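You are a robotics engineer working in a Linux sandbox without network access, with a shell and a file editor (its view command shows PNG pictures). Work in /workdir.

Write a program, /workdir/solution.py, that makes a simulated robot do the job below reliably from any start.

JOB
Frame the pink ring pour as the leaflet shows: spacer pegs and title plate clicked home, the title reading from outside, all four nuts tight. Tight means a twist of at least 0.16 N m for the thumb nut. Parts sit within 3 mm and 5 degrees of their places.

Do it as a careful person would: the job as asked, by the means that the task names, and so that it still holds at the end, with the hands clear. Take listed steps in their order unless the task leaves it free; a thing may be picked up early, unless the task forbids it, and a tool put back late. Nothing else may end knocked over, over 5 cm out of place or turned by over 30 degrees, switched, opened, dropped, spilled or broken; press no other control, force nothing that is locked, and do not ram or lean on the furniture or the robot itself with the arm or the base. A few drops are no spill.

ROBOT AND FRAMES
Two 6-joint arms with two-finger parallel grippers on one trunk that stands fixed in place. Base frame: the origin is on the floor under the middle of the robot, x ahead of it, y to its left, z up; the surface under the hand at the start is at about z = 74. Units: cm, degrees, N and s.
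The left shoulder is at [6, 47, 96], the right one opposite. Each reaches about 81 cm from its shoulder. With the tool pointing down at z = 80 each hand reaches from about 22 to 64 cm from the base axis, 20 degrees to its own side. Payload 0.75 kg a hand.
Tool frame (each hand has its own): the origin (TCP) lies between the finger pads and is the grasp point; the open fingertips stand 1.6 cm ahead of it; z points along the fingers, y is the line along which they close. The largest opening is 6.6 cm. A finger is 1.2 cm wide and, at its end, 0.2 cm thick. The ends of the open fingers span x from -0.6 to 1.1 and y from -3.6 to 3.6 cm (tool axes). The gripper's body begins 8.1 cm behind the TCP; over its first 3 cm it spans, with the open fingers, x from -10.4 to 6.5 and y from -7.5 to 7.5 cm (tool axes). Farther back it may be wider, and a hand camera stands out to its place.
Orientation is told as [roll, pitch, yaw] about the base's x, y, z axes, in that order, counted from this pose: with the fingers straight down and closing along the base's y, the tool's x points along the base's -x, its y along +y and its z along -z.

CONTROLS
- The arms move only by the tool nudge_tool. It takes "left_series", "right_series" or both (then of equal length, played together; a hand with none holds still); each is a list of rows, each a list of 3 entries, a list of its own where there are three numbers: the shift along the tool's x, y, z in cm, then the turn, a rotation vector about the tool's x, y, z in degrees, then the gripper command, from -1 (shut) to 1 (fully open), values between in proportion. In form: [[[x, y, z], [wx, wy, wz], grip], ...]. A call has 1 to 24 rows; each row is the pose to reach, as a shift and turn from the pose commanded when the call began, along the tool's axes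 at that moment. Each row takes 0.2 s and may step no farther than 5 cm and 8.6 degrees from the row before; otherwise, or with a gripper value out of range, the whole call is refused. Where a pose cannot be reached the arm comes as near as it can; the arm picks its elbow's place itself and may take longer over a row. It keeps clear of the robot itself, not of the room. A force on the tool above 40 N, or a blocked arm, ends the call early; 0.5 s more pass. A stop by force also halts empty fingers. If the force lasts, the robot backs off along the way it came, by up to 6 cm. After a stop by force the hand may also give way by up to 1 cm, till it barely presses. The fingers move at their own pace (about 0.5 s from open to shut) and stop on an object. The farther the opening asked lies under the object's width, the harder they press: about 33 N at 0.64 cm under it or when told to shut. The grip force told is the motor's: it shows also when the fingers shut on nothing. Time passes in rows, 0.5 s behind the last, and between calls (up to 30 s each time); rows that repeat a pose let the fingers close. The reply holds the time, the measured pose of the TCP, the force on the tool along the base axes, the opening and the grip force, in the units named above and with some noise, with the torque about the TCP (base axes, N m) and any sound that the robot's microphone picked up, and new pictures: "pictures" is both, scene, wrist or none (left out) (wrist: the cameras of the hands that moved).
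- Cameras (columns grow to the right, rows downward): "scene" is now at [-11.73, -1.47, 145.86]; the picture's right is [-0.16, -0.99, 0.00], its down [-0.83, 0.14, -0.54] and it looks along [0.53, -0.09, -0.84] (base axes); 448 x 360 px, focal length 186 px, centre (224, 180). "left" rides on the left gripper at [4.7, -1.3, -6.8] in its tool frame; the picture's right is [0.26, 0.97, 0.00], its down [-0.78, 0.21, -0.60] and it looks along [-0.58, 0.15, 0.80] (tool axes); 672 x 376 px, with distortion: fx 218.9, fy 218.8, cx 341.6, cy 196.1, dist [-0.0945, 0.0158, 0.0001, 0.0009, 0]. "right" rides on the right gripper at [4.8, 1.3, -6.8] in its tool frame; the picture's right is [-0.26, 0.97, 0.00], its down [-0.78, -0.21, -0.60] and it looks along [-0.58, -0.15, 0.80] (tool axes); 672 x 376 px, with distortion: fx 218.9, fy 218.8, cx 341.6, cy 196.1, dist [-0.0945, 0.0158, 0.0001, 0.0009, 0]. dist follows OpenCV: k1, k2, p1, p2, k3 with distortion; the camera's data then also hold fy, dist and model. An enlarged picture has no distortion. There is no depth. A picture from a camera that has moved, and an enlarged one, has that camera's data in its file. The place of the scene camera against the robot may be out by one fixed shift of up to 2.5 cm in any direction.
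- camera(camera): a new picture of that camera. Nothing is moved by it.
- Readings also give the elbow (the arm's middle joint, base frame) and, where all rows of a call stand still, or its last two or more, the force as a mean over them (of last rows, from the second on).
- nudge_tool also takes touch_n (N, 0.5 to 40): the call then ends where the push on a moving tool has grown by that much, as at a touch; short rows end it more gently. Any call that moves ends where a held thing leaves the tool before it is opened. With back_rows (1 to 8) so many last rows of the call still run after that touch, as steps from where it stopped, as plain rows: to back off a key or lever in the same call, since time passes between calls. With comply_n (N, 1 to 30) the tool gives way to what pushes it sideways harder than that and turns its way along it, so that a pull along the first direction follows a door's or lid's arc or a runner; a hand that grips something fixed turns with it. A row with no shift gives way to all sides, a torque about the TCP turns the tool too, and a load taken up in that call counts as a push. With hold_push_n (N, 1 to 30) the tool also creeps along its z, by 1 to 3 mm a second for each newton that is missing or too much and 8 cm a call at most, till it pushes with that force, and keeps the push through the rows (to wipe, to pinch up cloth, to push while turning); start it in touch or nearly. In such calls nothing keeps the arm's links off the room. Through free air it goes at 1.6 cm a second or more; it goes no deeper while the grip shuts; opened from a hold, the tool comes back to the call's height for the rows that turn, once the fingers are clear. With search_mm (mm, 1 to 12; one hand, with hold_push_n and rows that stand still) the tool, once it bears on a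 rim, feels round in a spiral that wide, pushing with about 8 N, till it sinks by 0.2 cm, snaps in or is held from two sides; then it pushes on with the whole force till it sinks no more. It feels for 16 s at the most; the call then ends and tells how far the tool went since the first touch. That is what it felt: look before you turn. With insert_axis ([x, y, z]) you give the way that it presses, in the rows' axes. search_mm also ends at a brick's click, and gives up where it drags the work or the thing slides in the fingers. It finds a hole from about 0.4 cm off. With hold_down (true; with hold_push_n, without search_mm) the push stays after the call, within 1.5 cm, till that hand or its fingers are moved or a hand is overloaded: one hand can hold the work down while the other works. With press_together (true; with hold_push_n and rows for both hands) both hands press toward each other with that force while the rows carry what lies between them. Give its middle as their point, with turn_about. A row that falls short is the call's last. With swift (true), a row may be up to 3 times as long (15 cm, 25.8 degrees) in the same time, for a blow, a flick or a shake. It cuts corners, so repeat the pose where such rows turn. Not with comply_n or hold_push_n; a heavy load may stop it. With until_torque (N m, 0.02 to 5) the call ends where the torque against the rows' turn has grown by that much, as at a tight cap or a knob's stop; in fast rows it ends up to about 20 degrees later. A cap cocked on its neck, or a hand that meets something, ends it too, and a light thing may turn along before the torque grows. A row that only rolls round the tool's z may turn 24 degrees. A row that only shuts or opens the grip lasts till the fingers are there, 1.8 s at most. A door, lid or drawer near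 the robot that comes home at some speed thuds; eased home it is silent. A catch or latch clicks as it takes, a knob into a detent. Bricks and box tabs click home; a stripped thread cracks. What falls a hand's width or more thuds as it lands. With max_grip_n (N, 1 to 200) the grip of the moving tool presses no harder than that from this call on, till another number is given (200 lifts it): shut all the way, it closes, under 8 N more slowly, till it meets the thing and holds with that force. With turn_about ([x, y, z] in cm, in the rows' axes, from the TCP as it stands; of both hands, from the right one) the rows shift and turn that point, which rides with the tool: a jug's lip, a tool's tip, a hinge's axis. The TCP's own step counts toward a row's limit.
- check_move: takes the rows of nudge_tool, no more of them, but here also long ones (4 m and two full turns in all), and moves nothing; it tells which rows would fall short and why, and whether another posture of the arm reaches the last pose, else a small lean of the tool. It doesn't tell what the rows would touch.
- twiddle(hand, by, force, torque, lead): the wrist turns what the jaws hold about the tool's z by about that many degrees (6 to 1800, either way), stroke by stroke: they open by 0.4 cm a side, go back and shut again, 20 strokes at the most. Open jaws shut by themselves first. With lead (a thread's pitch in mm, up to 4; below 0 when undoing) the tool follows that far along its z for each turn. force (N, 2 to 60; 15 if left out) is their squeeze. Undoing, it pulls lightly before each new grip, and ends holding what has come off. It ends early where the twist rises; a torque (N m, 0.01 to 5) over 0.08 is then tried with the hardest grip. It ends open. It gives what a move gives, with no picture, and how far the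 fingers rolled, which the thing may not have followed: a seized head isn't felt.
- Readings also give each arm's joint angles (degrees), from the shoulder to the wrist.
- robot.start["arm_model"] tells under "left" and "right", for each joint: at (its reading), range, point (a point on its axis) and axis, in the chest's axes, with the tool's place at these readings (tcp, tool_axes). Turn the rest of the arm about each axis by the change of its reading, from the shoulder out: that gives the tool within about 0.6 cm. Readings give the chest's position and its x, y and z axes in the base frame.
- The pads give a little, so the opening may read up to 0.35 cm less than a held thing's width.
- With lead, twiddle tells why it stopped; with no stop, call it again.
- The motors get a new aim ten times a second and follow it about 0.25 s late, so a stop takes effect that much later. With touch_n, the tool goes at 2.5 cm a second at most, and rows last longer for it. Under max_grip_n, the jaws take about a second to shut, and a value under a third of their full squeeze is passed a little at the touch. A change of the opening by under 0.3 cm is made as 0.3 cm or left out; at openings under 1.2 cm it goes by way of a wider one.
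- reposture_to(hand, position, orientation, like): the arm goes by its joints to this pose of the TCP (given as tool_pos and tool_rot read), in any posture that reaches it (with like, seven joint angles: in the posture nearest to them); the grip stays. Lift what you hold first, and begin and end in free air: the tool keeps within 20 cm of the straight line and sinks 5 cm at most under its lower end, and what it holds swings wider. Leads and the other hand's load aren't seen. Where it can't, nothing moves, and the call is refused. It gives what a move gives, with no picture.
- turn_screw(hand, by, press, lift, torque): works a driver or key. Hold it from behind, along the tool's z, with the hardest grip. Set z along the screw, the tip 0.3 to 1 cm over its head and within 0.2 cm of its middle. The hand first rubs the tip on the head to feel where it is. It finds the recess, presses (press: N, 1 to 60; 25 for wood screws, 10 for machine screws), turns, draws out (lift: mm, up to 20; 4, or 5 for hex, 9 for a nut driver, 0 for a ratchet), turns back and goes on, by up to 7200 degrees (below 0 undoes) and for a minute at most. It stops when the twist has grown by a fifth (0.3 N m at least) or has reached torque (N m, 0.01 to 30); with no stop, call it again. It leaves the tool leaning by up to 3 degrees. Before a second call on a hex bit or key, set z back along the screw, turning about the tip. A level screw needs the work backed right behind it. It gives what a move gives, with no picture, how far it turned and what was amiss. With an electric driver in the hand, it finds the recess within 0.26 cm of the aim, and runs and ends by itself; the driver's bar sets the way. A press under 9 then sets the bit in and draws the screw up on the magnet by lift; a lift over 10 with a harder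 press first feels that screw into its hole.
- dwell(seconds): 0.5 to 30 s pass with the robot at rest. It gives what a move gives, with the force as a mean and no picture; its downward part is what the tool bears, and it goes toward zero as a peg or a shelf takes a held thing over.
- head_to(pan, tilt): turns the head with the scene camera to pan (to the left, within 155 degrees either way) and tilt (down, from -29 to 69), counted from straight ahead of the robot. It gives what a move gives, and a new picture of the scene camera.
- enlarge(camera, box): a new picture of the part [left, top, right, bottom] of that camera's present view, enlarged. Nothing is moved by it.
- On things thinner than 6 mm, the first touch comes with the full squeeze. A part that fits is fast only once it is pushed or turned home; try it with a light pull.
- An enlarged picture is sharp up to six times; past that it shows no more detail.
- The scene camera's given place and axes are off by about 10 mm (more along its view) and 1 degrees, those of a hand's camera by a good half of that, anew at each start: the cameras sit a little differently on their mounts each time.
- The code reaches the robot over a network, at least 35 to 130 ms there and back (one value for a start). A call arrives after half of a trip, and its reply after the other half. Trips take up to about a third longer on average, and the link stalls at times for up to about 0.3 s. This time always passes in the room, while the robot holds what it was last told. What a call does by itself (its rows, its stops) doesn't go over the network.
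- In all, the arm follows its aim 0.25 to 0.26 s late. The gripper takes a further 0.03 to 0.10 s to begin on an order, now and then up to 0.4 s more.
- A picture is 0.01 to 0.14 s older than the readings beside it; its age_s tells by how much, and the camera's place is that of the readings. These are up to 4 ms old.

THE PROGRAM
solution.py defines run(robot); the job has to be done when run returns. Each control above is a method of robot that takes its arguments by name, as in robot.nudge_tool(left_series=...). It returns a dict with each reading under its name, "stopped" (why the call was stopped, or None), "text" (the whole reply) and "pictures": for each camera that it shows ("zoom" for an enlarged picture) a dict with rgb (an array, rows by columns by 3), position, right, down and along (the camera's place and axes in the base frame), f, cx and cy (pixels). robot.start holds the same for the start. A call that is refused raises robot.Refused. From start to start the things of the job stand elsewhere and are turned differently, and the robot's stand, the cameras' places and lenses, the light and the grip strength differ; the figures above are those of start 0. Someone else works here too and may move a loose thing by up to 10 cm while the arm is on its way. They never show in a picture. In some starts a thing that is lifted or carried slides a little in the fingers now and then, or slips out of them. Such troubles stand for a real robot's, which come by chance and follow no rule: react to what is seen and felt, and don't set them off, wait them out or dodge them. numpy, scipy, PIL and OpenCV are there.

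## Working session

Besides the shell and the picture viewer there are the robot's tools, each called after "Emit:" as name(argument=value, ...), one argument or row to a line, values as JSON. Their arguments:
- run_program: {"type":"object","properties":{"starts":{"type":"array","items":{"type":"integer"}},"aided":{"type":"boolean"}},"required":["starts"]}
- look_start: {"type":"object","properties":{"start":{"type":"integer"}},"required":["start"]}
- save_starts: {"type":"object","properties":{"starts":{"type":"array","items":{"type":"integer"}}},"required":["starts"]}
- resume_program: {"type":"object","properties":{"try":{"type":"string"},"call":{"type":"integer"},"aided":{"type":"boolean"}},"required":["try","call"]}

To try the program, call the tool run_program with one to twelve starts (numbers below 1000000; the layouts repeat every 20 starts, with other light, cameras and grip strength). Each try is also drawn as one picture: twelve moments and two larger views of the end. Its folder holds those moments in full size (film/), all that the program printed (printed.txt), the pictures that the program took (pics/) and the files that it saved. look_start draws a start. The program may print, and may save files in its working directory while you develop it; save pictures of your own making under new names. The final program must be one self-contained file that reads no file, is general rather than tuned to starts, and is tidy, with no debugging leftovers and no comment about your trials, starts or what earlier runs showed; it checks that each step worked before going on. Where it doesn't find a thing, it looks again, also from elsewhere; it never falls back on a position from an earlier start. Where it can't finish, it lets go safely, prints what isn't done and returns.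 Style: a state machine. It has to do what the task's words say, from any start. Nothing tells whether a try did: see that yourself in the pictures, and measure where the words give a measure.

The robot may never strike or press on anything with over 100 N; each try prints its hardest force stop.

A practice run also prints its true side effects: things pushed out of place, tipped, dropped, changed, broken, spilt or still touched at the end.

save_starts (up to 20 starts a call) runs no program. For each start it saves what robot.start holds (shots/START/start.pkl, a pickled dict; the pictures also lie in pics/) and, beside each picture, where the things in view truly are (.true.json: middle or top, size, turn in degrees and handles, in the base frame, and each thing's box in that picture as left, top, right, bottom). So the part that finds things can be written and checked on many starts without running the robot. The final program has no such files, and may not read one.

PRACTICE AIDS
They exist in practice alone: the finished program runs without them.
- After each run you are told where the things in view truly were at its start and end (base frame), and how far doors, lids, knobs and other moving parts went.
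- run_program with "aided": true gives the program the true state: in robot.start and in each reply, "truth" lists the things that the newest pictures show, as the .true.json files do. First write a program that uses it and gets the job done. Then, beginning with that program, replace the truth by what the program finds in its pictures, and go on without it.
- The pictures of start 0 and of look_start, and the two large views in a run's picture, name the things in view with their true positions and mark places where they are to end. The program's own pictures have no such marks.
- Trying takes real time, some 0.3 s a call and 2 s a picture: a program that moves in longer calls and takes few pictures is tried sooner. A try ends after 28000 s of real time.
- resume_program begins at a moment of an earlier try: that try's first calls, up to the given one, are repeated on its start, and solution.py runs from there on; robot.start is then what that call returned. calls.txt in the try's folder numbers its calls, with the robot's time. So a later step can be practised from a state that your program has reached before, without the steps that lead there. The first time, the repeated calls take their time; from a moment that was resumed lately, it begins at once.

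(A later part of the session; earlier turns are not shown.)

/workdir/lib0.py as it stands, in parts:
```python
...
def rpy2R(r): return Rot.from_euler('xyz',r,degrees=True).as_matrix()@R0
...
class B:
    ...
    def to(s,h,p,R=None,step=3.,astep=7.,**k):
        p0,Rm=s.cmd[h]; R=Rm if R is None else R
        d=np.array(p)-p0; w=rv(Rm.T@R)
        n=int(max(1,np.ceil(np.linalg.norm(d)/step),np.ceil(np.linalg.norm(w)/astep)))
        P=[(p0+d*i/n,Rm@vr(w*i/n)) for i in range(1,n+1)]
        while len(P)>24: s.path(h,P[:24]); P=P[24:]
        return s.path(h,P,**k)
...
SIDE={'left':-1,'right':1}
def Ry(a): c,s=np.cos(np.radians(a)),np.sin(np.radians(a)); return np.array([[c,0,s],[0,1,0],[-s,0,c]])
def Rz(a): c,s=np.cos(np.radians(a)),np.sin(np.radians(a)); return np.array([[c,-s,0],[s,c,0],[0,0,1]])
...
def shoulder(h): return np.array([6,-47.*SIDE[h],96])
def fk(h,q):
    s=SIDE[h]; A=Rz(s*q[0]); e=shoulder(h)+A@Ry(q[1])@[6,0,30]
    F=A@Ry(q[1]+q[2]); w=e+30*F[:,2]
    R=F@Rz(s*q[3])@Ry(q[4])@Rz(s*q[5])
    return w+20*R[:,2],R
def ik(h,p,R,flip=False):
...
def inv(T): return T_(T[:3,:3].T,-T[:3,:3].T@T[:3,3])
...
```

Emit:
run_program(
  starts=[2],
)

```text
start 2: the program ran to its end; ended at 29 s after 53 calls; force stops 0; side effects: none; picture: runs/012_start2/film.png
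truly, at the start (base frame, cm): frame back middle [46.8, -6.0, 77.0], turned -90.0 degrees; pink ring pour middle [49.7, 17.5, 77.9], turned -90.0 degrees; drilled rail middle [48.8, -33.2, 76.0], turned -180.0 degrees; plain rail middle [48.8, -22.0, 76.0], turned -180.0 degrees; plain rail middle [48.8, -27.6, 76.0], turned -180.0 degrees; plain rail middle [48.8, -38.8, 76.0], turned -180.0 degrees; spacer peg middle [30.8, 6.7, 75.9], turned -129.0 degrees; spacer peg middle [42.0, 32.3, 75.3], turned 30.0 degrees; spacer peg middle [30.8, 16.7, 75.9], turned 145.0 degrees; spacer peg middle [34.4, 21.7, 75.8], turned -53.0 degrees; thumb nut middle [30.0, -20.0, 75.2], turned 71.0 degrees; thumb nut middle [46.1, -45.3, 74.6], turned -128.0 degrees; thumb nut middle [31.7, -13.2, 75.2], turned -54.0 degrees; thumb nut middle [31.0, -45.3, 74.6], turned 6.0 degrees; title plate middle [30.6, -1.7, 75.1], turned -98.0 degrees; framing work board middle [45.0, -6.0, 75.5], turned -90.0 degrees
truly, at the end (base frame, cm): frame back middle [46.8, -6.0, 77.0], turned -90.0 degrees; pink ring pour middle [49.7, 17.5, 77.9], turned -90.0 degrees; drilled rail middle [48.8, -33.2, 76.0], turned -180.0 degrees; plain rail middle [48.8, -22.0, 76.0], turned -180.0 degrees; plain rail middle [48.8, -27.6, 76.0], turned -180.0 degrees; plain rail middle [48.8, -38.8, 76.0], turned -180.0 degrees; spacer peg middle [30.8, 6.7, 75.9], turned -129.0 degrees; spacer peg middle [42.0, 32.3, 75.3], turned 30.0 degrees; spacer peg middle [30.8, 16.7, 75.9], turned 145.0 degrees; spacer peg middle [34.4, 21.7, 75.8], turned -53.0 degrees; thumb nut middle [30.0, -20.0, 75.2], turned 71.0 degrees; thumb nut middle [46.1, -45.3, 74.6], turned -128.0 degrees; thumb nut middle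 [31.7, -13.2, 75.2], turned -54.0 degrees; title plate middle [30.6, -1.7, 75.1], turned -98.0 degrees; framing work board middle [45.0, -6.0, 75.5], turned -90.0 degrees; leaflet middle [76.3, -1.0, 87.3], turned -87.0 degrees
-0.81] 0.12
None [36.99 -8.7  93.83] [ 0.58  0.03 -0.81] 0.137
8.6 [47.2, 41.1, 0.0, 64.0, 0.0, 76.6, 27.4] [41.74, -8.4, 86.97] [0.1, 0.5, 0.8]
9.7 [47.2, 41.1, 0.0, 64.0, 0.0, 76.6, 27.4] [41.74, -8.4, 86.96] [0.4, -0.7, 0.6]
11.0 [47.2, 41.1, 0.0, 64.0, 0.0, 76.6, 27.4] [41.73, -8.4, 86.94] [-0.1, 0.1, 0.6]
12.1 [47.2, 41.1, 0.0, 64.0, 0.0, 76.6, 27.4] [41.72, -8.4, 86.93] [-0.2, 0.4, 1.2]
13.2 [47.2, 41.1, 0.0, 64.0, 0.0, 76.6, 27.4] [41.72, -8.41, 86.92] [-0.2, -0.3, 0.0]
move 14.3 [47.2, 41.9, 0.0, 65.0, 0.0, 76.3, 27.4] [41.38, -8.79, 85.73]
None [36.72 -8.98 92.62] [ 0.56  0.02 -0.83] 0.119
None [36.72 -8.98 92.62] [ 0.56  0.02 -0.83] 0.116
None [36.72 -8.98 92.62] [ 0.56  0.02 -0.83] 0.123
None [36.72 -8.98 92.62] [ 0.56  0.02 -0.83] 0.14
None [36.72 -8.98 92.62] [ 0.56  0.02 -0.83] 0.134
None [36.72 -8.97 92.62] [ 0.56  0.02 -0.83] 0.141
None [36.72 -8.97 92.62] [ 0.56  0.02 -0.83] 0.134
None [36.72 -8.97 92.62] [ 0.56  0.02 -0.83] 0.118
None [36.72 -8.97 92.62] [ 0.56  0.02 -0.83] 0.135
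None [36.72 -8.97 92.62] [ 0.56  0.02 -0.83] 0.132
16.8 [47.2, 42.0, 0.0, 64.9, 0.0, 76.5, 27.4] [41.34, -8.81, 85.65] [-3.9, -4.8, 1.1]
18.0 [47.2, 42.0, 0.0, 64.9, 0.0, 76.5, 27.4] [41.35, -8.8, 85.65] [-3.1, -4.5, 0.6]
19.1 [47.2, 42.0, 0.0, 64.9, 0.1, 76.5, 27.4] [41.35, -8.79, 85.64] [-4.4, -4.9, 0.6]
20.2 [47.2, 42.0, 0.0, 64.8, 0.1, 76.5, 27.4] [41.35, -8.78, 85.64] [-3.4, -4.2, 0.6]
21.4 [47.2, 42.1, 0.0, 64.8, 0.1, 76.5, 27.4] [41.35, -8.78, 85.64] [-3.0, -3.9, 1.5]
move 22.2 [47.2, 40.9, 0.0, 61.4, 0.0, 76.8, 27.4] [42.5, -7.53, 88.38]
None [37.54 -8.04 95.13] [ 0.6   0.06 -0.79] 0.133
None [37.54 -8.03 95.15] [ 0.6   0.06 -0.79] 0.117
None [37.57 -8.03 95.19] [ 0.6   0.06 -0.79] 0.137
None [37.58 -8.03 95.21] [ 0.6   0.06 -0.79] 0.121
None [37.58 -8.02 95.22] [ 0.6   0.06 -0.79] 0.122
None [37.58 -8.02 95.22] [ 0.6   0.06 -0.79] 0.129
None [37.58 -8.02 95.23] [ 0.61  0.06 -0.79] 0.136
None [37.58 -8.02 95.23] [ 0.61  0.06 -0.79] 0.12
None [37.58 -8.02 95.24] [ 0.61  0.06 -0.79] 0.117
None [37.58 -8.02 95.24] [ 0.61  0.06 -0.79] 0.114
24.8 [47.2, 40.8, 0.0, 61.1, 0.0, 76.9, 27.4] [42.56, -7.46, 88.62] [0.0, -0.1, -2.8]
25.9 [47.2, 40.8, 0.0, 61.1, 0.0, 77.0, 27.4] [42.57, -7.44, 88.66] [0.3, -0.8, -2.6]
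27.1 [47.2, 40.8, 0.0, 61.0, 0.0, 77.0, 27.4] [42.6, -7.45, 88.71] [0.2, 0.9, -2.6]
28.2 [47.2, 40.8, 0.0, 61.0, 0.0, 77.0, 27.4] [42.61, -7.44, 88.74] [0.0, 0.7, -2.3]
29.3 [47.2, 40.8, 0.0, 61.0, 0.0, 77.0, 27.4] [42.61, -7.41, 88.76] [0.9, 0.5, -0.8]
```

```bash
cd /workdir && python3 t5.py; head -c 1800 runs/012_start2/printed.txt; cat > t7.py <<'E'
from lib0 import *
L=pickle.load(open('runs/011_start2/log.pkl','rb'))
h='right'
def geo(h,q):
    s=SIDE[h]; A=Rz(s*q[0]); e=shoulder(h)+A@Ry(q[1])@[6,0,30]; F=A@Ry(q[1]+q[2]); w=e+30*F[:,2]; G=F@Rz(s*q[3]); p,R=fk(h,q)
    ax=np.array([s*A[:,2],A[:,1],A[:,1],s*F[:,2],G[:,1],s*R[:,2]]); pt=np.array([shoulder(h),shoulder(h),e,w,w,w])
    return ax,pt,e,w,p,R
X=[];Y=[]
for e in L[3:]:
    qc=ik(h,*e['cmd'][h]); q=ik(h,e[h+'_tool_pos'],rpy2R(e[h+'_tool_rot'])); ax,pt,_,w,p,R=geo(h,q)
    X.append([(np.cross(p-pt[j],e[h+'_contact_force'])/100+e[h+'_torque'])@ax[j] for j in range(6)]); Y.append(q-qc)
X=np.array(X);Y=np.array(Y)
for j in range(6):
    c=np.polyfit(X[:,j],Y[:,j],1); print(j,c,Y[:,j].std().round(2),(Y[:,j]-np.polyval(c,X[:,j])).std().round(2),X[:,j].std().round(2))
E
python3 t7.py
```

```text
310
0 77 [ 0.05 -0.18  0.    0.    0.  ] rms 0.20 | with tau [0.07 0.05 0.   0.   0.  ] rms 0.27 tau/sign -0.08
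    fr per arm [-0.13 -0.15 -0.2  -0.19 -0.26 -0.15 -0.2  -0.28  0.05 -0.15 -0.28 -0.17]
1 160 [ 1.28 -0.79  2.01 -1.03  0.74] rms 0.26 | with tau [ 0.7   0.11 -0.17 -0.04  1.18] rms 0.68 tau/sign -0.05
    fr per arm [-0.76 -0.87 -0.72 -0.86 -0.69 -0.71 -0.79 -0.79 -0.78 -0.79 -0.8  -0.84]
2 231 [-0.72 -0.66  0.    1.54  0.65] rms 0.43 | with tau [-1.13  0.37  0.    1.76  0.83] rms 0.44 tau/sign -1.48
    fr per arm [-0.76 -0.73 -0.63 -0.66 -0.56 -0.59 -0.53 -0.65 -0.77 -0.7  -0.62 -0.68]
3 98 [-0.07 -0.34  0.    0.    1.57] rms 0.24 | with tau [-0.05 -0.82  0.    0.    4.63] rms 0.33 tau/sign 0.04
    fr per arm [-0.32 -0.32 -0.37 -0.34 -0.28 -0.32 -0.5  -0.21 -0.26 -0.25 -0.52 -0.29]
4 252 [-0.08 -0.28  0.    0.    1.02] rms 0.31 | with tau [-0.03 -0.17  0.    0.    1.81] rms 0.36 tau/sign 0.56
    fr per arm [-0.31 -0.31 -0.26 -0.29 -0.28 -0.23 -0.19 -0.26 -0.21 -0.32 -0.3  -0.35]
5 170 [ 0.05 -0.45  0.    0.   -0.  ] rms 0.26 | with tau [ 0.05  6.16  0.    0.   -0.  ] rms 0.36 tau/sign -0.05
    fr per arm [-0.42 -0.4  -0.5  -0.36 -0.43 -0.3  -0.49 -0.5  -0.4  -0.5  -0.58 -0.48]
{'stopped': None, 'text': 'every row is in reach', 'every row is in reach': '', 'pictures': {}}
{'stopped': None, 'text': 'taken', 'taken': ''}
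{'position': array([37.19, -8.49, 94.19]), 'right': array([-0.08,  1.  , -0.01]), 'down': array([0.81, 0.07, 0.59]), 'along': array([ 0.59,  0.04, -0.81]), 'f': 218.9, 'cx': 341.6, 'cy': 196.1, 'fy': 218.8, 'dist': array([-0.09,  0.02,  0.  ,  0.  ,  0.  ]), 'model': 'radial', 'age_s': 0.114}
move 5.9 [47.2, 41.0, 0.0, 64.0, 0.0, 76.4, 27.5] [41.79, -8.37, 86.99]
None [37.   -8.7  93.84] [ 0.58  0.03 -0.81] 0.119
None [37.   -8.7  93.84] [ 0.58  0.03 -0.81] 0.126
None [37.   -8.7  93.84] [ 0.58  0.03 -0.81] 0.133
None [37.   -8.7  93.84] [ 0.58  0.03 -0.81] 0.14
None [37.   -8.7  93.84] [ 0.58  0.03 -0.81] 0.138
None [37.   -8.7  93.84] [ 0.58  0.03 -0.81] 0.121
None [36.99 -8.7  93.83] [ 0.58  0.03 -0.81] 0.116
None [36.99 -8.7  93.83] [ 0.58  0.03 -0.81] 0.136
None [36.99 -8.7  93.83] [ 0.58  0.03 -0.81] 0.12
None [36.99 -8.7  93.83] [ 0.58  0.03 -0.81] 0.137
8.6 [47.2, 41.1, 0.0, 64.0, 0.0, 76.6, 27.4] [41.74, -8.4, 86.97] [0.1, 0.5, 0.8]
9.7 [47.2, 41.1, 0.0, 64.0, 0.0, 76.6, 27.4] [41.74, -8.4, 86.96] [0.4, -0.7, 0.6]
11.0 [47.2, 41.1, 0.0, 64.0, 0.0, 76.6, 27.4] [41.73, -8.4, 86.94] [-0.1, 0.1, 0.6]
12.1 [47.2, 41.1, 0.0, 64.0, 0.0, 76.6, 27.4] [41.72, -8.4, 86.93] [-0.2, 0.4, 1.2]
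13.2 [47.2, 41.1, 0.0, 64.0, 0.0, 76.6, 27.4] [41.72, -8.41, 86.92] [-0.2, -0.3, 0.0]
move 14.3 [47.2, 41.9, 0.0, 65.0, 0.0, 76.3, 27.4] [41.38, -8.79, 85.73]
None [36.72 -8.98 92.62] [ 0.56  0.02 -0.83] 0.119
None [36.72 -8.98 92.62] [ 0.56  0.02 -0.83] 0.116
None [36.72 -8.98 92.62] [ 0.56  0.02 -0.83] 0.123
None [36.72 -8.98 92.62] [ 0.56  0.02 -0.83] 0.14
None [36.72 -8.98 92.62] [ 0.56  0.02 -0.83] 0.134
None [36.72 -8.97 92.62] [ 0.56  0.00 [0.32 0.02] 0.23 0.21 0.31
1 [0.58 1.29] 0.67 0.38 0.95
2 [0.04 0.5 ] 0.25 0.24 1.08
3 [0.37 0.03] 0.12 0.11 0.15
4 [0.16 0.  ] 0.26 0.23 0.71
5 [3.28 0.04] 0.28 0.18 0.07
```

```bash
mkdir -p /workdir/src && cd /workdir/src && cat > a_geometry.py <<'E'
"""Frame the pink ring pour as the leaflet shows.

Lengths are in cm and angles in degrees. Poses are 4 x 4 matrices in the base frame.
"""
import cv2
import numpy as np
from scipy.optimize import least_squares
from scipy.spatial import ConvexHull
from scipy.spatial.transform import Rotation


class Setback(Exception):
    """A step did not work out. The state machine lets go, looks again and retries."""


# ---------------------------------------------------------------------------- geometry

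UP = np.array([0.0, 0.0, 1.0])
TOOL_DOWN = np.diag([-1.0, 1.0, -1.0])


def pose(R=None, p=(0, 0, 0)):
    T = np.eye(4)
    T[:3, 3] = p
    if R is not None:
        T[:3, :3] = R
    return T


def shift(x=0.0, y=0.0, z=0.0):
    return pose(None, (x, y, z))


def inverse(T):
    return pose(T[:3, :3].T, -T[:3, :3].T @ T[:3, 3])


def apply(T, points):
    return np.asarray(points, float) @ T[:3, :3].T + T[:3, 3]


def unit(v):
    return v / np.maximum(np.linalg.norm(v, axis=-1, keepdims=True), 1e-9)


def turn(vector):
    return Rotation.from_rotvec(np.array(vector, float), degrees=True).as_matrix()


def turn_of(T):
    return Rotation.from_matrix(T[:3, :3]).as_rotvec(degrees=True)


def twist(x):
    """The pose made of a shift x[:3] and a rotation vector x[3:]."""
    return pose(turn(x[3:]), x[:3])


def twist_of(T):
    return np.r_[T[:3, 3], turn_of(T)]


def rot_y(angle):
    c, s = np.cos(np.radians(angle)), np.sin(np.radians(angle))
    return np.array([[c, 0, s], [0, 1, 0], [-s, 0, c]])


def rot_z(angle):
    c, s = np.cos(np.radians(angle)), np.sin(np.radians(angle))
    return np.array([[c, -s, 0], [s, c, 0], [0, 0, 1]])


def heading(v):
    return np.degrees(np.arctan2(v[1], v[0]))


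def yaw_of(T):
    return heading(T[:3, 0])


def tilt_of(T):
    return np.degrees(np.arccos(np.clip(T[2, 2], -1, 1)))


def wrap(angle, period=360):
    return (angle + period / 2) % period - period / 2


def flat(x, y, z, yaw=0.0):
    return pose(rot_z(yaw), (x, y, z))


def lean(azimuth, angle):
    """The rotation that swings a downward direction by `angle` toward `azimuth`."""
    return turn(rot_z(azimuth) @ [0, -angle, 0])


def distance(A, B):
    """How far apart two poses are, seen from above."""
    return float(np.hypot(*(A[:2, 3] - B[:2, 3])))


def between(A, B, share):
    return pose(A[:3, :3] @ turn(share * turn_of(inverse(A) @ B)), A[:3, 3] + share * (B[:3, 3] - A[:3, 3]))


E
cat > b_vision.py <<'E'
# ---------------------------------------------------------------------------- pictures and outline fitting

DARK, LIGHT, WARM, BLUISH = (-0.6, -0.6, -0.6), (0.6, 0.6, 0.6), (0.7, 0, -0.7), (0, 0, 1)


class Picture:
    """A picture with its lens model, the camera's pose, and the solids that hide part of the view."""

    def __init__(self, data):
        self.rgb = data["rgb"]
        self.smooth = cv2.GaussianBlur(self.rgb.astype(np.float32), (0, 0), 0.7)
        self.focal = np.array([data["f"], data.get("fy", data["f"])])
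        self.centre = np.array([data["cx"], data["cy"]]) - 0.5
        self.lens = data.get("dist", np.zeros(5))
        U, _, V = np.linalg.svd(np.stack([data["right"], data["down"], data["along"]], 1))
        self.told = pose(U @ V, data["position"])
        self.camera = self.told
        self.blockers = []

    def _distort(self, x):
        k1, k2, p1, p2 = self.lens[:4]
        a, b = x[..., :1], x[..., 1:]
        r2 = np.minimum(a * a + b * b, 4.5)
        skew = np.concatenate([2 * p1 * a * b + p2 * (r2 + 2 * a * a), p1 * (r2 + 2 * b * b) + 2 * p2 * a * b], -1)
        return (x * (1 + k1 * r2 + k2 * r2 * r2) + skew) * self.focal + self.centre

    def pixels(self, points):
        local = apply(inverse(self.camera), points)
        return self._distort(local[..., :2] / np.maximum(local[..., 2:], 0.1))

    def rays(self, pixels):
        pixels = np.asarray(pixels, float)
        x = (pixels - self.centre) / self.focal
        for _ in range(12):
            x = x + (pixels - self._distort(x)) / self.focal
        return unit(np.concatenate([x, np.ones_like(x[..., :1])], -1)) @ self.camera[:3, :3].T

    def on_level(self, pixels, z):
        """Where the rays through these pixels meet the height z."""
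        rays, eye = self.rays(pixels), self.camera[:3, 3]
        return eye + rays * (z - eye[2]) / rays[..., 2:]

    def shows(self, points, margin=3):
        local, pixels = apply(inverse(self.camera), points), self.pixels(points)
        ahead = (local[..., 2] > 1) & (np.hypot(local[..., 0], local[..., 1]) < 2.1 * local[..., 2])
        size = np.array(self.rgb.shape[1::-1])
        return ahead & ((pixels > margin) & (pixels < size - 1 - margin)).all(-1)

    def unblocked(self, points, others=()):
        free = self.shows(points)
        for solids, T in list(self.blockers) + list(others):
            local, eye = apply(inverse(T), points), apply(inverse(T), self.camera[:3, 3])
            for solid in solids:
                free &= ~solid.hides(local, eye, 0.08)
        return free

    def sample(self, pixels, image=None):
        grid = pixels.astype(np.float32).reshape(-1, pixels.shape[-2], 2)
        image = self.smooth if image is None else image
        values = cv2.remap(image, grid[..., 0], grid[..., 1], cv2.INTER_LINEAR, borderMode=cv2.BORDER_REPLICATE)
        return values.reshape(*pixels.shape[:-1], -1)

    def colours(self, points):
        return self.sample(self.pixels(points))


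class Box:
    """A block. `edges` gives rows of point, direction and whether the point is on the silhouette."""

    def __init__(self, low, high, tone=None, step=0.5, creases=True):
        self.low, self.high = np.array(low, float), np.array(high, float)
        self.middle, self.tone, self.step, self.creases = (self.low + self.high) / 2, tone, step, creases

    def edges(self, eye):
        rows = [np.zeros((0, 7))]
        faces = [((lo, e < lo), (hi, e > hi)) for lo, hi, e in zip(self.low, self.high, eye)]
        for a in range(3):
            b, c = (a + 1) % 3, (a + 2) % 3
            length = self.high[a] - self.low[a]
            n = max(2, int(length / self.step + 0.3))
            for at_b, seen_b in faces[b]:
                for at_c, seen_c in faces[c]:
                    if seen_b != seen_c or (seen_b and self.creases):
                        row = np.zeros((n, 7))
                        row[:, a] = self.low[a] + (np.arange(n) + 0.5) / n * length
                        row[:, [b, c, 3 + a, 6]] = at_b, at_c, 1, seen_b != seen_c
                        rows.append(row)
        return np.concatenate(rows)

    def hides(self, points, eye, margin=-0.02):
        way = eye - points
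        way = np.where(abs(way) < 1e-9, 1e-9, way)
        a, b = (self.low - margin - points) / way, (self.high + margin - points) / way
        return np.maximum(np.minimum(a, b).max(1), 0) < np.minimum(np.maximum(a, b).min(1), 1)


class Cone:
    """An upright cylinder or blunt cone; with equal heights, a circle drawn on a face."""

    def __init__(self, xy, heights, radii, tone=None, count=24, rims=(True, True), step=0.25):
        self.foot = np.array([*xy, 0.0])
        self.heights, self.radii = np.broadcast_to(heights, 2), np.broadcast_to(radii, 2)
        self.middle, self.tone, self.rims, self.step = self.foot + UP * self.heights.mean(), tone, rims, step
        self.length = self.heights[1] - self.heights[0]
        self.slope = (self.radii[1] - self.radii[0]) / self.length if self.length else 0.0
        angles = (np.arange(count) + 0.5) * 2 * np.pi / count
        self.spokes = np.stack([np.cos(angles), np.sin(angles), 0 * angles], 1)

    def edges(self, eye):
        eye, solid = eye - self.foot, self.length > 0
        radius_at_eye = self.radii[0] + self.slope * (eye[2] - self.heights[0])
        front = (self.spokes @ eye > radius_at_eye) & solid
        caps = (eye[2] < self.heights[0], eye[2] > self.heights[1])
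        rows = [np.zeros((0, 7))]
        for end in (0, 1)[0 if solid else 1:]:
            if self.rims[end]:
                rim = self.foot + self.spokes * self.radii[end] + UP * self.heights[end]
                rows.append(np.column_stack([rim, np.cross(UP, self.spokes), front != caps[end]])[front | caps[end]])
        away = np.hypot(eye[0], eye[1])
        if solid and self.step and away > abs(radius_at_eye):
            n = max(2, int(self.length / self.step + 0.3))
            for sign in (-1, 1):
                angle = np.arctan2(eye[1], eye[0]) + sign * np.arccos(radius_at_eye / away)
                a, b = self.foot + np.outer(self.radii, [np.cos(angle), np.sin(angle), 0]) + np.outer(self.heights, UP)
                line = a + (np.arange(n)[:, None] + 0.5) / n * (b - a)
                rows.append(np.column_stack([line, np.tile(unit(b - a), (n, 1)), np.ones(n)]))
        return np.concatenate(rows)

    def hides(self, points, eye, margin=-0.025):
        hit = np.zeros(len(points), bool)
        if self.length <= 0:
            return hit
        way, points = eye - points, points - self.foot
        rise = np.where(abs(way[:, 2]) < 1e-9, 1e-9, way[:, 2])
        a, b = (self.heights[0] - margin - points[:, 2]) / rise, (self.heights[1] + margin - points[:, 2]) / rise
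        first, last = np.maximum(np.minimum(a, b), 0), np.minimum(np.maximum(a, b), 1)
        radius, growth = self.radii[0] + margin + self.slope * (points[:, 2] - self.heights[0]), self.slope * rise
        square = (way[:, :2] ** 2).sum(1) - growth ** 2
        nearest = (radius * growth - (points[:, :2] * way[:, :2]).sum(1)) / np.where(abs(square) < 1e-9, 1e-9, square)
        for t in (first, last, np.clip(nearest, first, last)):
            hit |= np.linalg.norm(points[:, :2] + t[:, None] * way[:, :2], axis=1) < radius + growth * t
        return hit & (first < last)


class Hull:
    """A convex solid that only hides other things."""

    def __init__(self, corners):
        self.planes = np.unique(ConvexHull(corners).equations.round(6), axis=0)

    def hides(self, points, eye, margin=0.0):
        outside = points @ self.planes[:, :3].T + self.planes[:, 3] - margin
        rate = (eye - points) @ self.planes[:, :3].T
        rate = np.where(abs(rate) < 1e-9, 1e-9, rate)
        t = -outside / rate
        return np.maximum(np.where(rate < 0, t, -9).max(1), 0) < np.minimum(np.where(rate > 0, t, 9).min(1), 1)


class Outline:
    """The visible edge points of a shape in one picture, with their inward normals in pixels."""

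    def __init__(self, picture, shape, T, others=()):
        eye = apply(inverse(T), picture.camera[:3, 3])
        rows = [solid.edges(eye) for solid in shape]
        owner = np.concatenate([np.full(len(r), i) for i, r in enumerate(rows)])
        rows = np.concatenate(rows)
        self.kept = picture.unblocked(apply(T, rows[:, :3]), others)
        for i, solid in enumerate(shape):
            self.kept &= ~solid.hides(rows[:, :3], eye) | (owner == i)
        rows, self.owner = rows[self.kept], owner[self.kept]
        self.picture, self.points = picture, rows[:, :3]
        self.pixels = picture.pixels(apply(T, self.points))
        self.along = unit(picture.pixels(apply(T, self.points + 0.01 * rows[:, 3:6])) - self.pixels)
        normals = self.along[:, ::-1] * [-1, 1]
        middles = np.array([solid.middle for solid in shape])[self.owner]
        inward = picture.pixels(apply(T, self.points + 0.01 * unit(middles - self.points))) - self.pixels
        self.normals = normals * np.where((normals * inward).sum(1) < 0, -1, 1)[:, None]
        self.tones = np.array([solid.tone or (0, 0, 0) for solid in shape])[self.owner] * rows[:, 6:]

    def strength(self, steps):
        """How strong colour steps are, with little credit for those that go against a solid's tone."""
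        return np.linalg.norm(steps, axis=-1) * np.where((steps * self.tones[:, None]).sum(-1) < 0, 0.1, 1)

    def seek(self, reach):
        """Find, within `reach` pixels of each point, the edge that it belongs to."""
        offsets = np.arange(-reach - 2, reach + 2.1, 0.5)
        line = self.pixels[:, None] + offsets[None, :, None] * self.normals[:, None]
        values = sum(self.picture.sample(line + k * self.along[:, None]) for k in (-0.7, 0, 0.7)) / 3
        offsets, step = offsets[2:-2], self.strength(values[:, 3:-1] - values[:, 1:-3])
        inner = step[:, 1:-1]
        peaks = (inner >= step[:, :-2]) & (inner > step[:, 2:])
        score = peaks * np.sqrt(np.minimum(inner, 30)) * np.exp(-0.5 * (offsets[1:-1] / (0.7 * reach)) ** 2)
        best, each = score.argmax(1) + 1, np.arange(len(score))
        a, b, c = step[each, best - 1], step[each, best], step[each, best + 1]
        found = offsets[best] + np.clip(0.25 * (a - c) / np.minimum(a - 2 * b + c, -1e-6), -0.3, 0.3)
        self.found = self.pixels + found[:, None] * self.normals
        self.weights = np.where(score.max(1) > 0, np.clip((b - 2) / 5, 0, 1), 0)

    def misses(self, T):
        return ((self.picture.pixels(apply(T, self.points)) - self.found) * self.normals).sum(1)


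class Fit:
    """The pose of a shape that best matches the edges in some pictures.

    `freedom` tells how far the pose may stray from the guess: three shifts and three turns in its own axes.
    `quality` is the share of the visible outline that lies on an edge.
    """

    def __init__(self, pictures, shape, guess, freedom, reaches=(8, 5, 3, 2, 2), others=()):
        stiffness, x = np.diag(1 / np.array(freedom, float) ** 2), np.zeros(6)
        self.pose, self.quality, self.count, self.outlines = guess, 0.0, 0, []
        for reach in reaches:
            outlines = [Outline(picture, shape, guess @ twist(x), others) for picture in pictures]
            outlines = [outline for outline in outlines if len(outline.points)]
            if sum(len(outline.points) for outline in outlines) < 8:
                return
            for outline in outlines:
                outline.seek(reach)
            trust = np.concatenate([outline.weights for outline in outlines])

            def misses(change):
                T = guess @ twist(change)
                return np.concatenate([outline.misses(T) for outline in outlines])

            miss = misses(x)
            slopes = np.stack([(misses(x + 1e-3 * axis) - miss) / 1e-3 for axis in np.eye(6)], 1)
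            for _ in range(5):
                weights = trust / (1 + (miss / (0.3 * reach)) ** 2) ** 2
                normal = slopes.T @ (slopes * weights[:, None]) + stiffness
                step = -np.linalg.solve(normal, slopes.T @ (weights * miss) + stiffness @ x)
                x, miss = x + step, miss + slopes @ step
        self.pose, self.outlines, self.spread = guess @ twist(x), outlines, np.linalg.inv(normal)
        self.matched = (abs(miss) < 1.2) & (trust > 0.3)
        self.owner = np.concatenate([outline.owner for outline in outlines])
        self.quality, self.count = self.matched.mean(), len(miss)


def slide_to_edges(picture, shape, guess, reach, others=(), keep_level=True):
    """Shift a guess by up to `reach` pixels to where its outline covers the strongest edges."""
    outline = Outline(picture, shape, guess, others)
    if len(outline.points) < 8:
        return guess
    image = cv2.GaussianBlur(picture.smooth, (0, 0), 1.5)
    steps = np.arange(-reach, reach + 1, 2.0)
    offsets = np.stack(np.meshgrid(steps, steps), -1).reshape(-1, 2)
    places = outline.pixels[:, None] + offsets[None]
    slopes = sum(picture.sample(places, cv2.Sobel(image, -1, 1 - k, k) / 8) * outline.normals[:, None, k:k + 1]
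                 for k in (0, 1))
    offset = offsets[np.minimum(outline.strength(slopes), 6).mean(0).argmax()]
    middle = apply(guess, outline.points.mean(0))
    goal = picture.pixels(middle) + offset
    if keep_level:
        return shift(*(picture.on_level(goal, middle[2]) - middle)) @ guess
    eye = picture.camera[:3, 3]
    swing = turn(np.degrees(np.cross(unit(middle - eye), picture.rays(goal))))
    return pose(swing, eye - swing @ eye) @ guess


E
cat > c_arm.py <<'E'
# ---------------------------------------------------------------------------- arms

LIMITS = np.array([[-170, 170], [-100, 67], [21, 174], [-170, 170], [-100, 122], [-170, 170]])
FRICTION = np.array([0.16, 0.7, 0.5, 0.25, 0.22, 0.38])
UPPER_ARM, FOREARM, HAND = np.array([6.0, 0, 30]), 30.0, 20.0
MOUNTS = {"left": twist([4.755, -1.262, -6.769, -31.163, -23.97, 72.403]),
          "right": twist([4.755, 1.244, -6.756, -25.679, -33.346, 100.768])}
WIDEST = 6.6


def finger_solids(width):
    corners = np.array([(-0.62, 0, 1.6), (0.62, 0, 1.6), (-0.62, 0.25, 1.6), (0.62, 0.25, 1.6),
                        (-1.3, 0, -7), (1.5, 0, -7), (-1.3, 4.5, -5), (1.5, 4.5, -5), (-1.3, 4.5, -8), (1.5, 4.5, -8)])
    return [Hull((corners + [0, width / 2, 0]) * [1, side, 1]) for side in (-1, 1)]


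class Arm:
    """One arm, moved in true poses: its joints' zero errors, sag and friction are made up for."""

    def __init__(self, robot, name):
        self.robot, self.name, self.side = robot, name, 1 if name == "right" else -1
        self.shoulder = np.array([6.0, -47.0 * self.side, 96.0])
        self.offsets, self.mount = np.zeros(6), MOUNTS[name]
        self.play, self.trim, self.grip, self.aim = np.zeros(6), np.zeros(6), 1.0, None
        self._read(robot.start)
        self.goal = self.tool()

    # kinematics

    def _chain(self, q):
        swing = rot_z(self.side * q[0])
        elbow = self.shoulder + swing @ rot_y(q[1]) @ UPPER_ARM
        forearm = swing @ rot_y(q[1] + q[2])
        roll = forearm @ rot_z(self.side * q[3])
        return elbow, elbow + FOREARM * forearm[:, 2], forearm, roll, roll @ rot_y(q[4]) @ rot_z(self.side * q[5])

    def forward(self, q):
        _, wrist, _, _, R = self._chain(q)
        return pose(R, wrist + HAND * R[:, 2])

    def backward(self, T, flipped=False):
        """The joints for a tool pose. Beyond its reach the arm points at the pose, stretched out."""
        wrist = T[:3, 3] - HAND * T[:3, 2] - self.shoulder
        upper, crook = np.linalg.norm(UPPER_ARM), np.arctan2(UPPER_ARM[0], UPPER_ARM[2])
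        bend = np.arccos(np.clip((wrist @ wrist - upper ** 2 - FOREARM ** 2) / (2 * upper * FOREARM), -1, 1))
        lift = (np.arctan2(np.hypot(wrist[0], wrist[1]), wrist[2]) - crook
                - np.arctan2(FOREARM * np.sin(bend), upper + FOREARM * np.cos(bend)))
        lift, elbow = np.degrees([lift, bend + crook])
        M, f = (rot_z(heading(wrist)) @ rot_y(lift + elbow)).T @ T[:3, :3], -1 if flipped else 1
        return np.array([self.side * heading(wrist), lift, elbow, self.side * heading(f * M[:2, 2]),
                         f * tilt_of(M), self.side * heading([-f * M[2, 0], f * M[2, 1]])])

    def joints_for(self, T):
        return self.backward(T) - self.offsets

    def slack(self, T):
        """How many degrees the joint nearest its limit has left at a true pose; below 0 it is out of reach."""
        true = self.backward(T)
        q = true - self.offsets
        return min((q - LIMITS[:, 0]).min(), (LIMITS[:, 1] - q).min(), true[2] - LIMITS[2, 0], q[4] - 12)

    def _sag(self, q):
        elbow, wrist, forearm, roll, R = self._chain(q)

        def load(arm, axis):
            return np.cross(arm, -UP) @ axis / 30

        pitch, hand = forearm[:, 1], 10 * R[:, 2]
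        return np.array([0, 1.28 + load(2.01 * (elbow - self.shoulder) - 1.03 * (wrist - self.shoulder) + 0.74 * hand,
                                        pitch),
                         -0.72 + load(1.54 * (wrist - elbow) + 0.65 * hand, pitch),
                         load(1.57 * hand, self.side * forearm[:, 2]), -0.08 + load(1.02 * hand, roll[:, 1]), 0])

    # readings

    def _read(self, reply):
        name = self.name
        R = Rotation.from_euler("xyz", reply[name + "_tool_rot"], degrees=True).as_matrix() @ TOOL_DOWN
        self.joints = self.backward(pose(R, reply[name + "_tool_pos"]))
        self.width, self.force = reply[name + "_width"], np.array(reply[name + "_contact_force"])
        self.stopped, self.text = reply.get("stopped"), reply.get("text", "")

    def call(self, control, **arguments):
        reply = getattr(self.robot, control)(**arguments)
        self._read(reply)
        return reply

    def tool(self):
        return self.forward(self.joints + self.offsets)

    def place_camera(self, picture):
        """Give a picture of this hand its true camera pose, and the fingers that stand in its view."""
        picture.joints = self.backward(picture.told @ inverse(MOUNTS[self.name]))
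        picture.tool = self.forward(picture.joints + self.offsets)
        picture.camera = picture.tool @ self.mount
        picture.blockers = [(finger_solids(picture.width), picture.tool)]
        return picture

    def _picture(self, data):
        picture = Picture(data)
        picture.width = self.width
        return self.place_camera(picture)

    def look(self):
        return self._picture(self.robot.camera(camera=self.name)["pictures"][self.name])

    def look_closer(self, wide, point, size):
        """An enlarged picture that shows about `size` cm around a point of the present view `wide`."""
        rows, columns = wide.rgb.shape[:2]
        half = np.clip(size / 2 * wide.focal[0] / np.linalg.norm(point - wide.camera[:3, 3]), 32, rows / 2)
        half = np.array([half * 1.3, half])
        centre = np.clip(wide.pixels(point), half, [columns, rows] - half)
        box = [int(v) for v in np.r_[centre - half, centre + half]]
        return self._picture(self.robot.enlarge(camera=self.name, box=box)["pictures"]["zoom"])

    # motion

    def _command(self, q):
        return self.forward(q - self._sag(q) + FRICTION * self.play + self.trim)

    def resync(self):
        """In free air: give the motors an aim whose value is known, at the place where the arm is."""
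        self.trim[:], self.goal = 0, self.tool()
        self.aim = self._command(self.joints)
        angles = Rotation.from_matrix(self.aim[:3, :3] @ TOOL_DOWN).as_euler("xyz", degrees=True)
        self.call("reposture_to", hand=self.name, position=self.aim[:3, 3].tolist(), orientation=angles.tolist(),
                  like=np.insert(self.joints, 2, 0).tolist())
        self.synced = True

    def lose_aim(self):
        """After a call that the robot steered or stopped itself, the aim can only be estimated."""
        self.trim[:], self.play[:], self.goal, self.synced = 0, 0, self.tool(), False
        self.aim = self._command(self.joints)

    def send(self, aims, **options):
        """Play a list of commanded poses. Tells whether they all ran without a stop."""
        steps = []
        for aim in aims:
            last = steps[-1] if steps else self.aim
            change = twist_of(inverse(last) @ aim)
            n = int(max(np.linalg.norm(change[:3]) / 4.8, np.linalg.norm(change[3:]) / 8.3)) + 1
            steps += [between(last, aim, (i + 1) / n) for i in range(n)]
        for first in range(0, len(steps), 24):
            batch = steps[first:first + 24]
            changes = [twist_of(inverse(self.aim) @ aim) for aim in batch]
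            rows = [[change[:3].tolist(), change[3:].tolist(), self.grip] for change in changes]
            self.call("nudge_tool", **{self.name + "_series": rows}, **options)
            self.aim = batch[-1]
            if self.stopped:
                self.lose_aim()
                return False
        return True

    def follow(self, path, rest=0, **options):
        """Go through a list of true poses, one for each row, and stay at the last for `rest` more rows."""
        aims, before = [], self.joints_for(self.goal)
        for T in path:
            q = self.joints_for(T)
            self.play = np.clip(self.play + (q - before) / 0.15, -1, 1)
            aims.append(self._command(q))
            before = q
        self.goal = path[-1]
        return self.send(aims + aims[-1:] * rest, **options)

    def line(self, goal, step=2.5, swing=6.0):
        change = twist_of(inverse(self.goal) @ goal)
        n = int(max(np.linalg.norm(change[:3]) / step, np.linalg.norm(change[3:]) / swing)) + 1
        return [between(self.goal, goal, (i + 1) / n) for i in range(n)]

    def move(self, goal, step=2.5, rest=0):
        """Go straight to a true pose through free air."""
        if not self.follow(self.line(goal, step), rest):
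            raise Setback(f"the {self.name} arm was stopped: {self.stopped}")

    def settle(self, tolerance=0.06, tries=6):
        """Trim the aim until the tool is at its goal."""
        for _ in range(tries):
            miss = twist_of(inverse(self.tool()) @ self.goal)
            if np.linalg.norm(miss[:3]) < tolerance and np.linalg.norm(miss[3:]) < 8 * tolerance:
                return
            q = self.joints_for(self.goal)
            error = q - self.joints
            off = abs(error) > [0.03, 0.04, 0.05, 0.08, 0.08, 0.2]
            self.play = np.where(off, np.clip(self.play + 1.3 * np.sign(error), -1, 1), self.play)
            self.trim = np.clip(self.trim + 0.8 * error * off, -2.5, 2.5)
            if not self.send([self._command(q)] * 3):
                raise Setback(f"the {self.name} arm was stopped: {self.stopped}")

    def travel(self, goal, height, rest=0, step=3.5):
        """Rise to `height`, swing round the shoulder to above the goal, and come down to it."""
        start = self.goal
        top = max(height, min(start[2, 3], goal[2, 3]))
        a, b = (shift(z=max(top - T[2, 3], 0)) @ T for T in (start, goal))
        qa, qb = self.backward(a), self.backward(b)
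        n = int(max(np.linalg.norm(a[:3, 3] - b[:3, 3]) / step, abs(qa - qb).max() / (2.1 * step))) + 2
        path = self.line(a, 0.8 * step)
        for share in np.linspace(0, 1, n + 1)[1:]:
            T = self.forward(qa + share * (qb - qa))
            T[2, 3] = max(T[2, 3], a[2, 3] + share * (b[2, 3] - a[2, 3]))
            path.append(T)
        n = int(np.linalg.norm(b[:3, 3] - goal[:3, 3]) / (0.7 * step)) + 1
        path += [between(b, goal, (i + 1) / n) for i in range(n)]
        self.trim[:] = 0
        if not self.follow(path, rest):
            raise Setback(f"the {self.name} arm was stopped: {self.stopped}")

    def open_to(self, width, **options):
        self.grip = float(np.clip(2 * width / WIDEST - 1, -1, 1))
        self.send([self.aim] * 2, **options)

    def park(self):
        self.travel(pose(rot_z(10 * self.side) @ TOOL_DOWN, self.shoulder + [20, 0, 6]), 96)


E
```

```text
(no output)
```

```bash
cd /workdir && df -h . | tail -1; du -sh runs; ls runs/012_start2 runs/012_start2/pics | head -30; ls runs/012_start2/pics | wc -l; ls runs/010_start2/pics | head -20; head -12 runs/012_start2/calls.txt; cat runs/012_start2/pics/005_right.json
```

```text
/dev/vda        252G  1.6G   80G   2% /
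212M	runs
runs/012_start2:
calls.txt
film
film.png
log.pkl
pics
printed.txt
solution.py

runs/012_start2/pics:
000_left.json
000_left.png
000_right.json
000_right.png
000_scene.json
000_scene.png
005_right.json
005_right.png
008_right.json
008_right.png
009_right.json
009_right.png
010_right.json
010_right.png
011_right.json
011_right.png
012_right.json
012_right.png
013_right.json
013_right.png
68
000_left.json
000_left.png
000_right.json
000_right.png
000_scene.json
000_scene.png
003_scene.json
003_scene.png
004_zoom.json
004_zoom.png
005_zoom.json
005_zoom.png
006_zoom.json
006_zoom.png
008_left.json
008_left.png
011_left.json
011_left.png
013_left.json
013_left.png
1 2.1 s reposture_to
2 3.7 s reposture_to
3 4.8 s nudge_tool
4 4.9 s check_move
5 5.0 s camera
6 5.9 s nudge_tool
7 6.0 s camera
8 6.1 s camera
9 6.3 s camera
10 6.4 s camera
11 6.5 s camera
12 6.7 s camera
{"position": [37.19, -8.49, 94.19], "right": [-0.0829, 0.9965, -0.0093], "down": [0.8051, 0.0724, 0.5888], "along": [0.5874, 0.0413, -0.8083], "f": 218.9, "cx": 341.6, "cy": 196.1, "fy": 218.8, "dist": [-0.0945, 0.0158, 0.0001, 0.0009, 0], "model": "radial", "age_s": 0.114}
```

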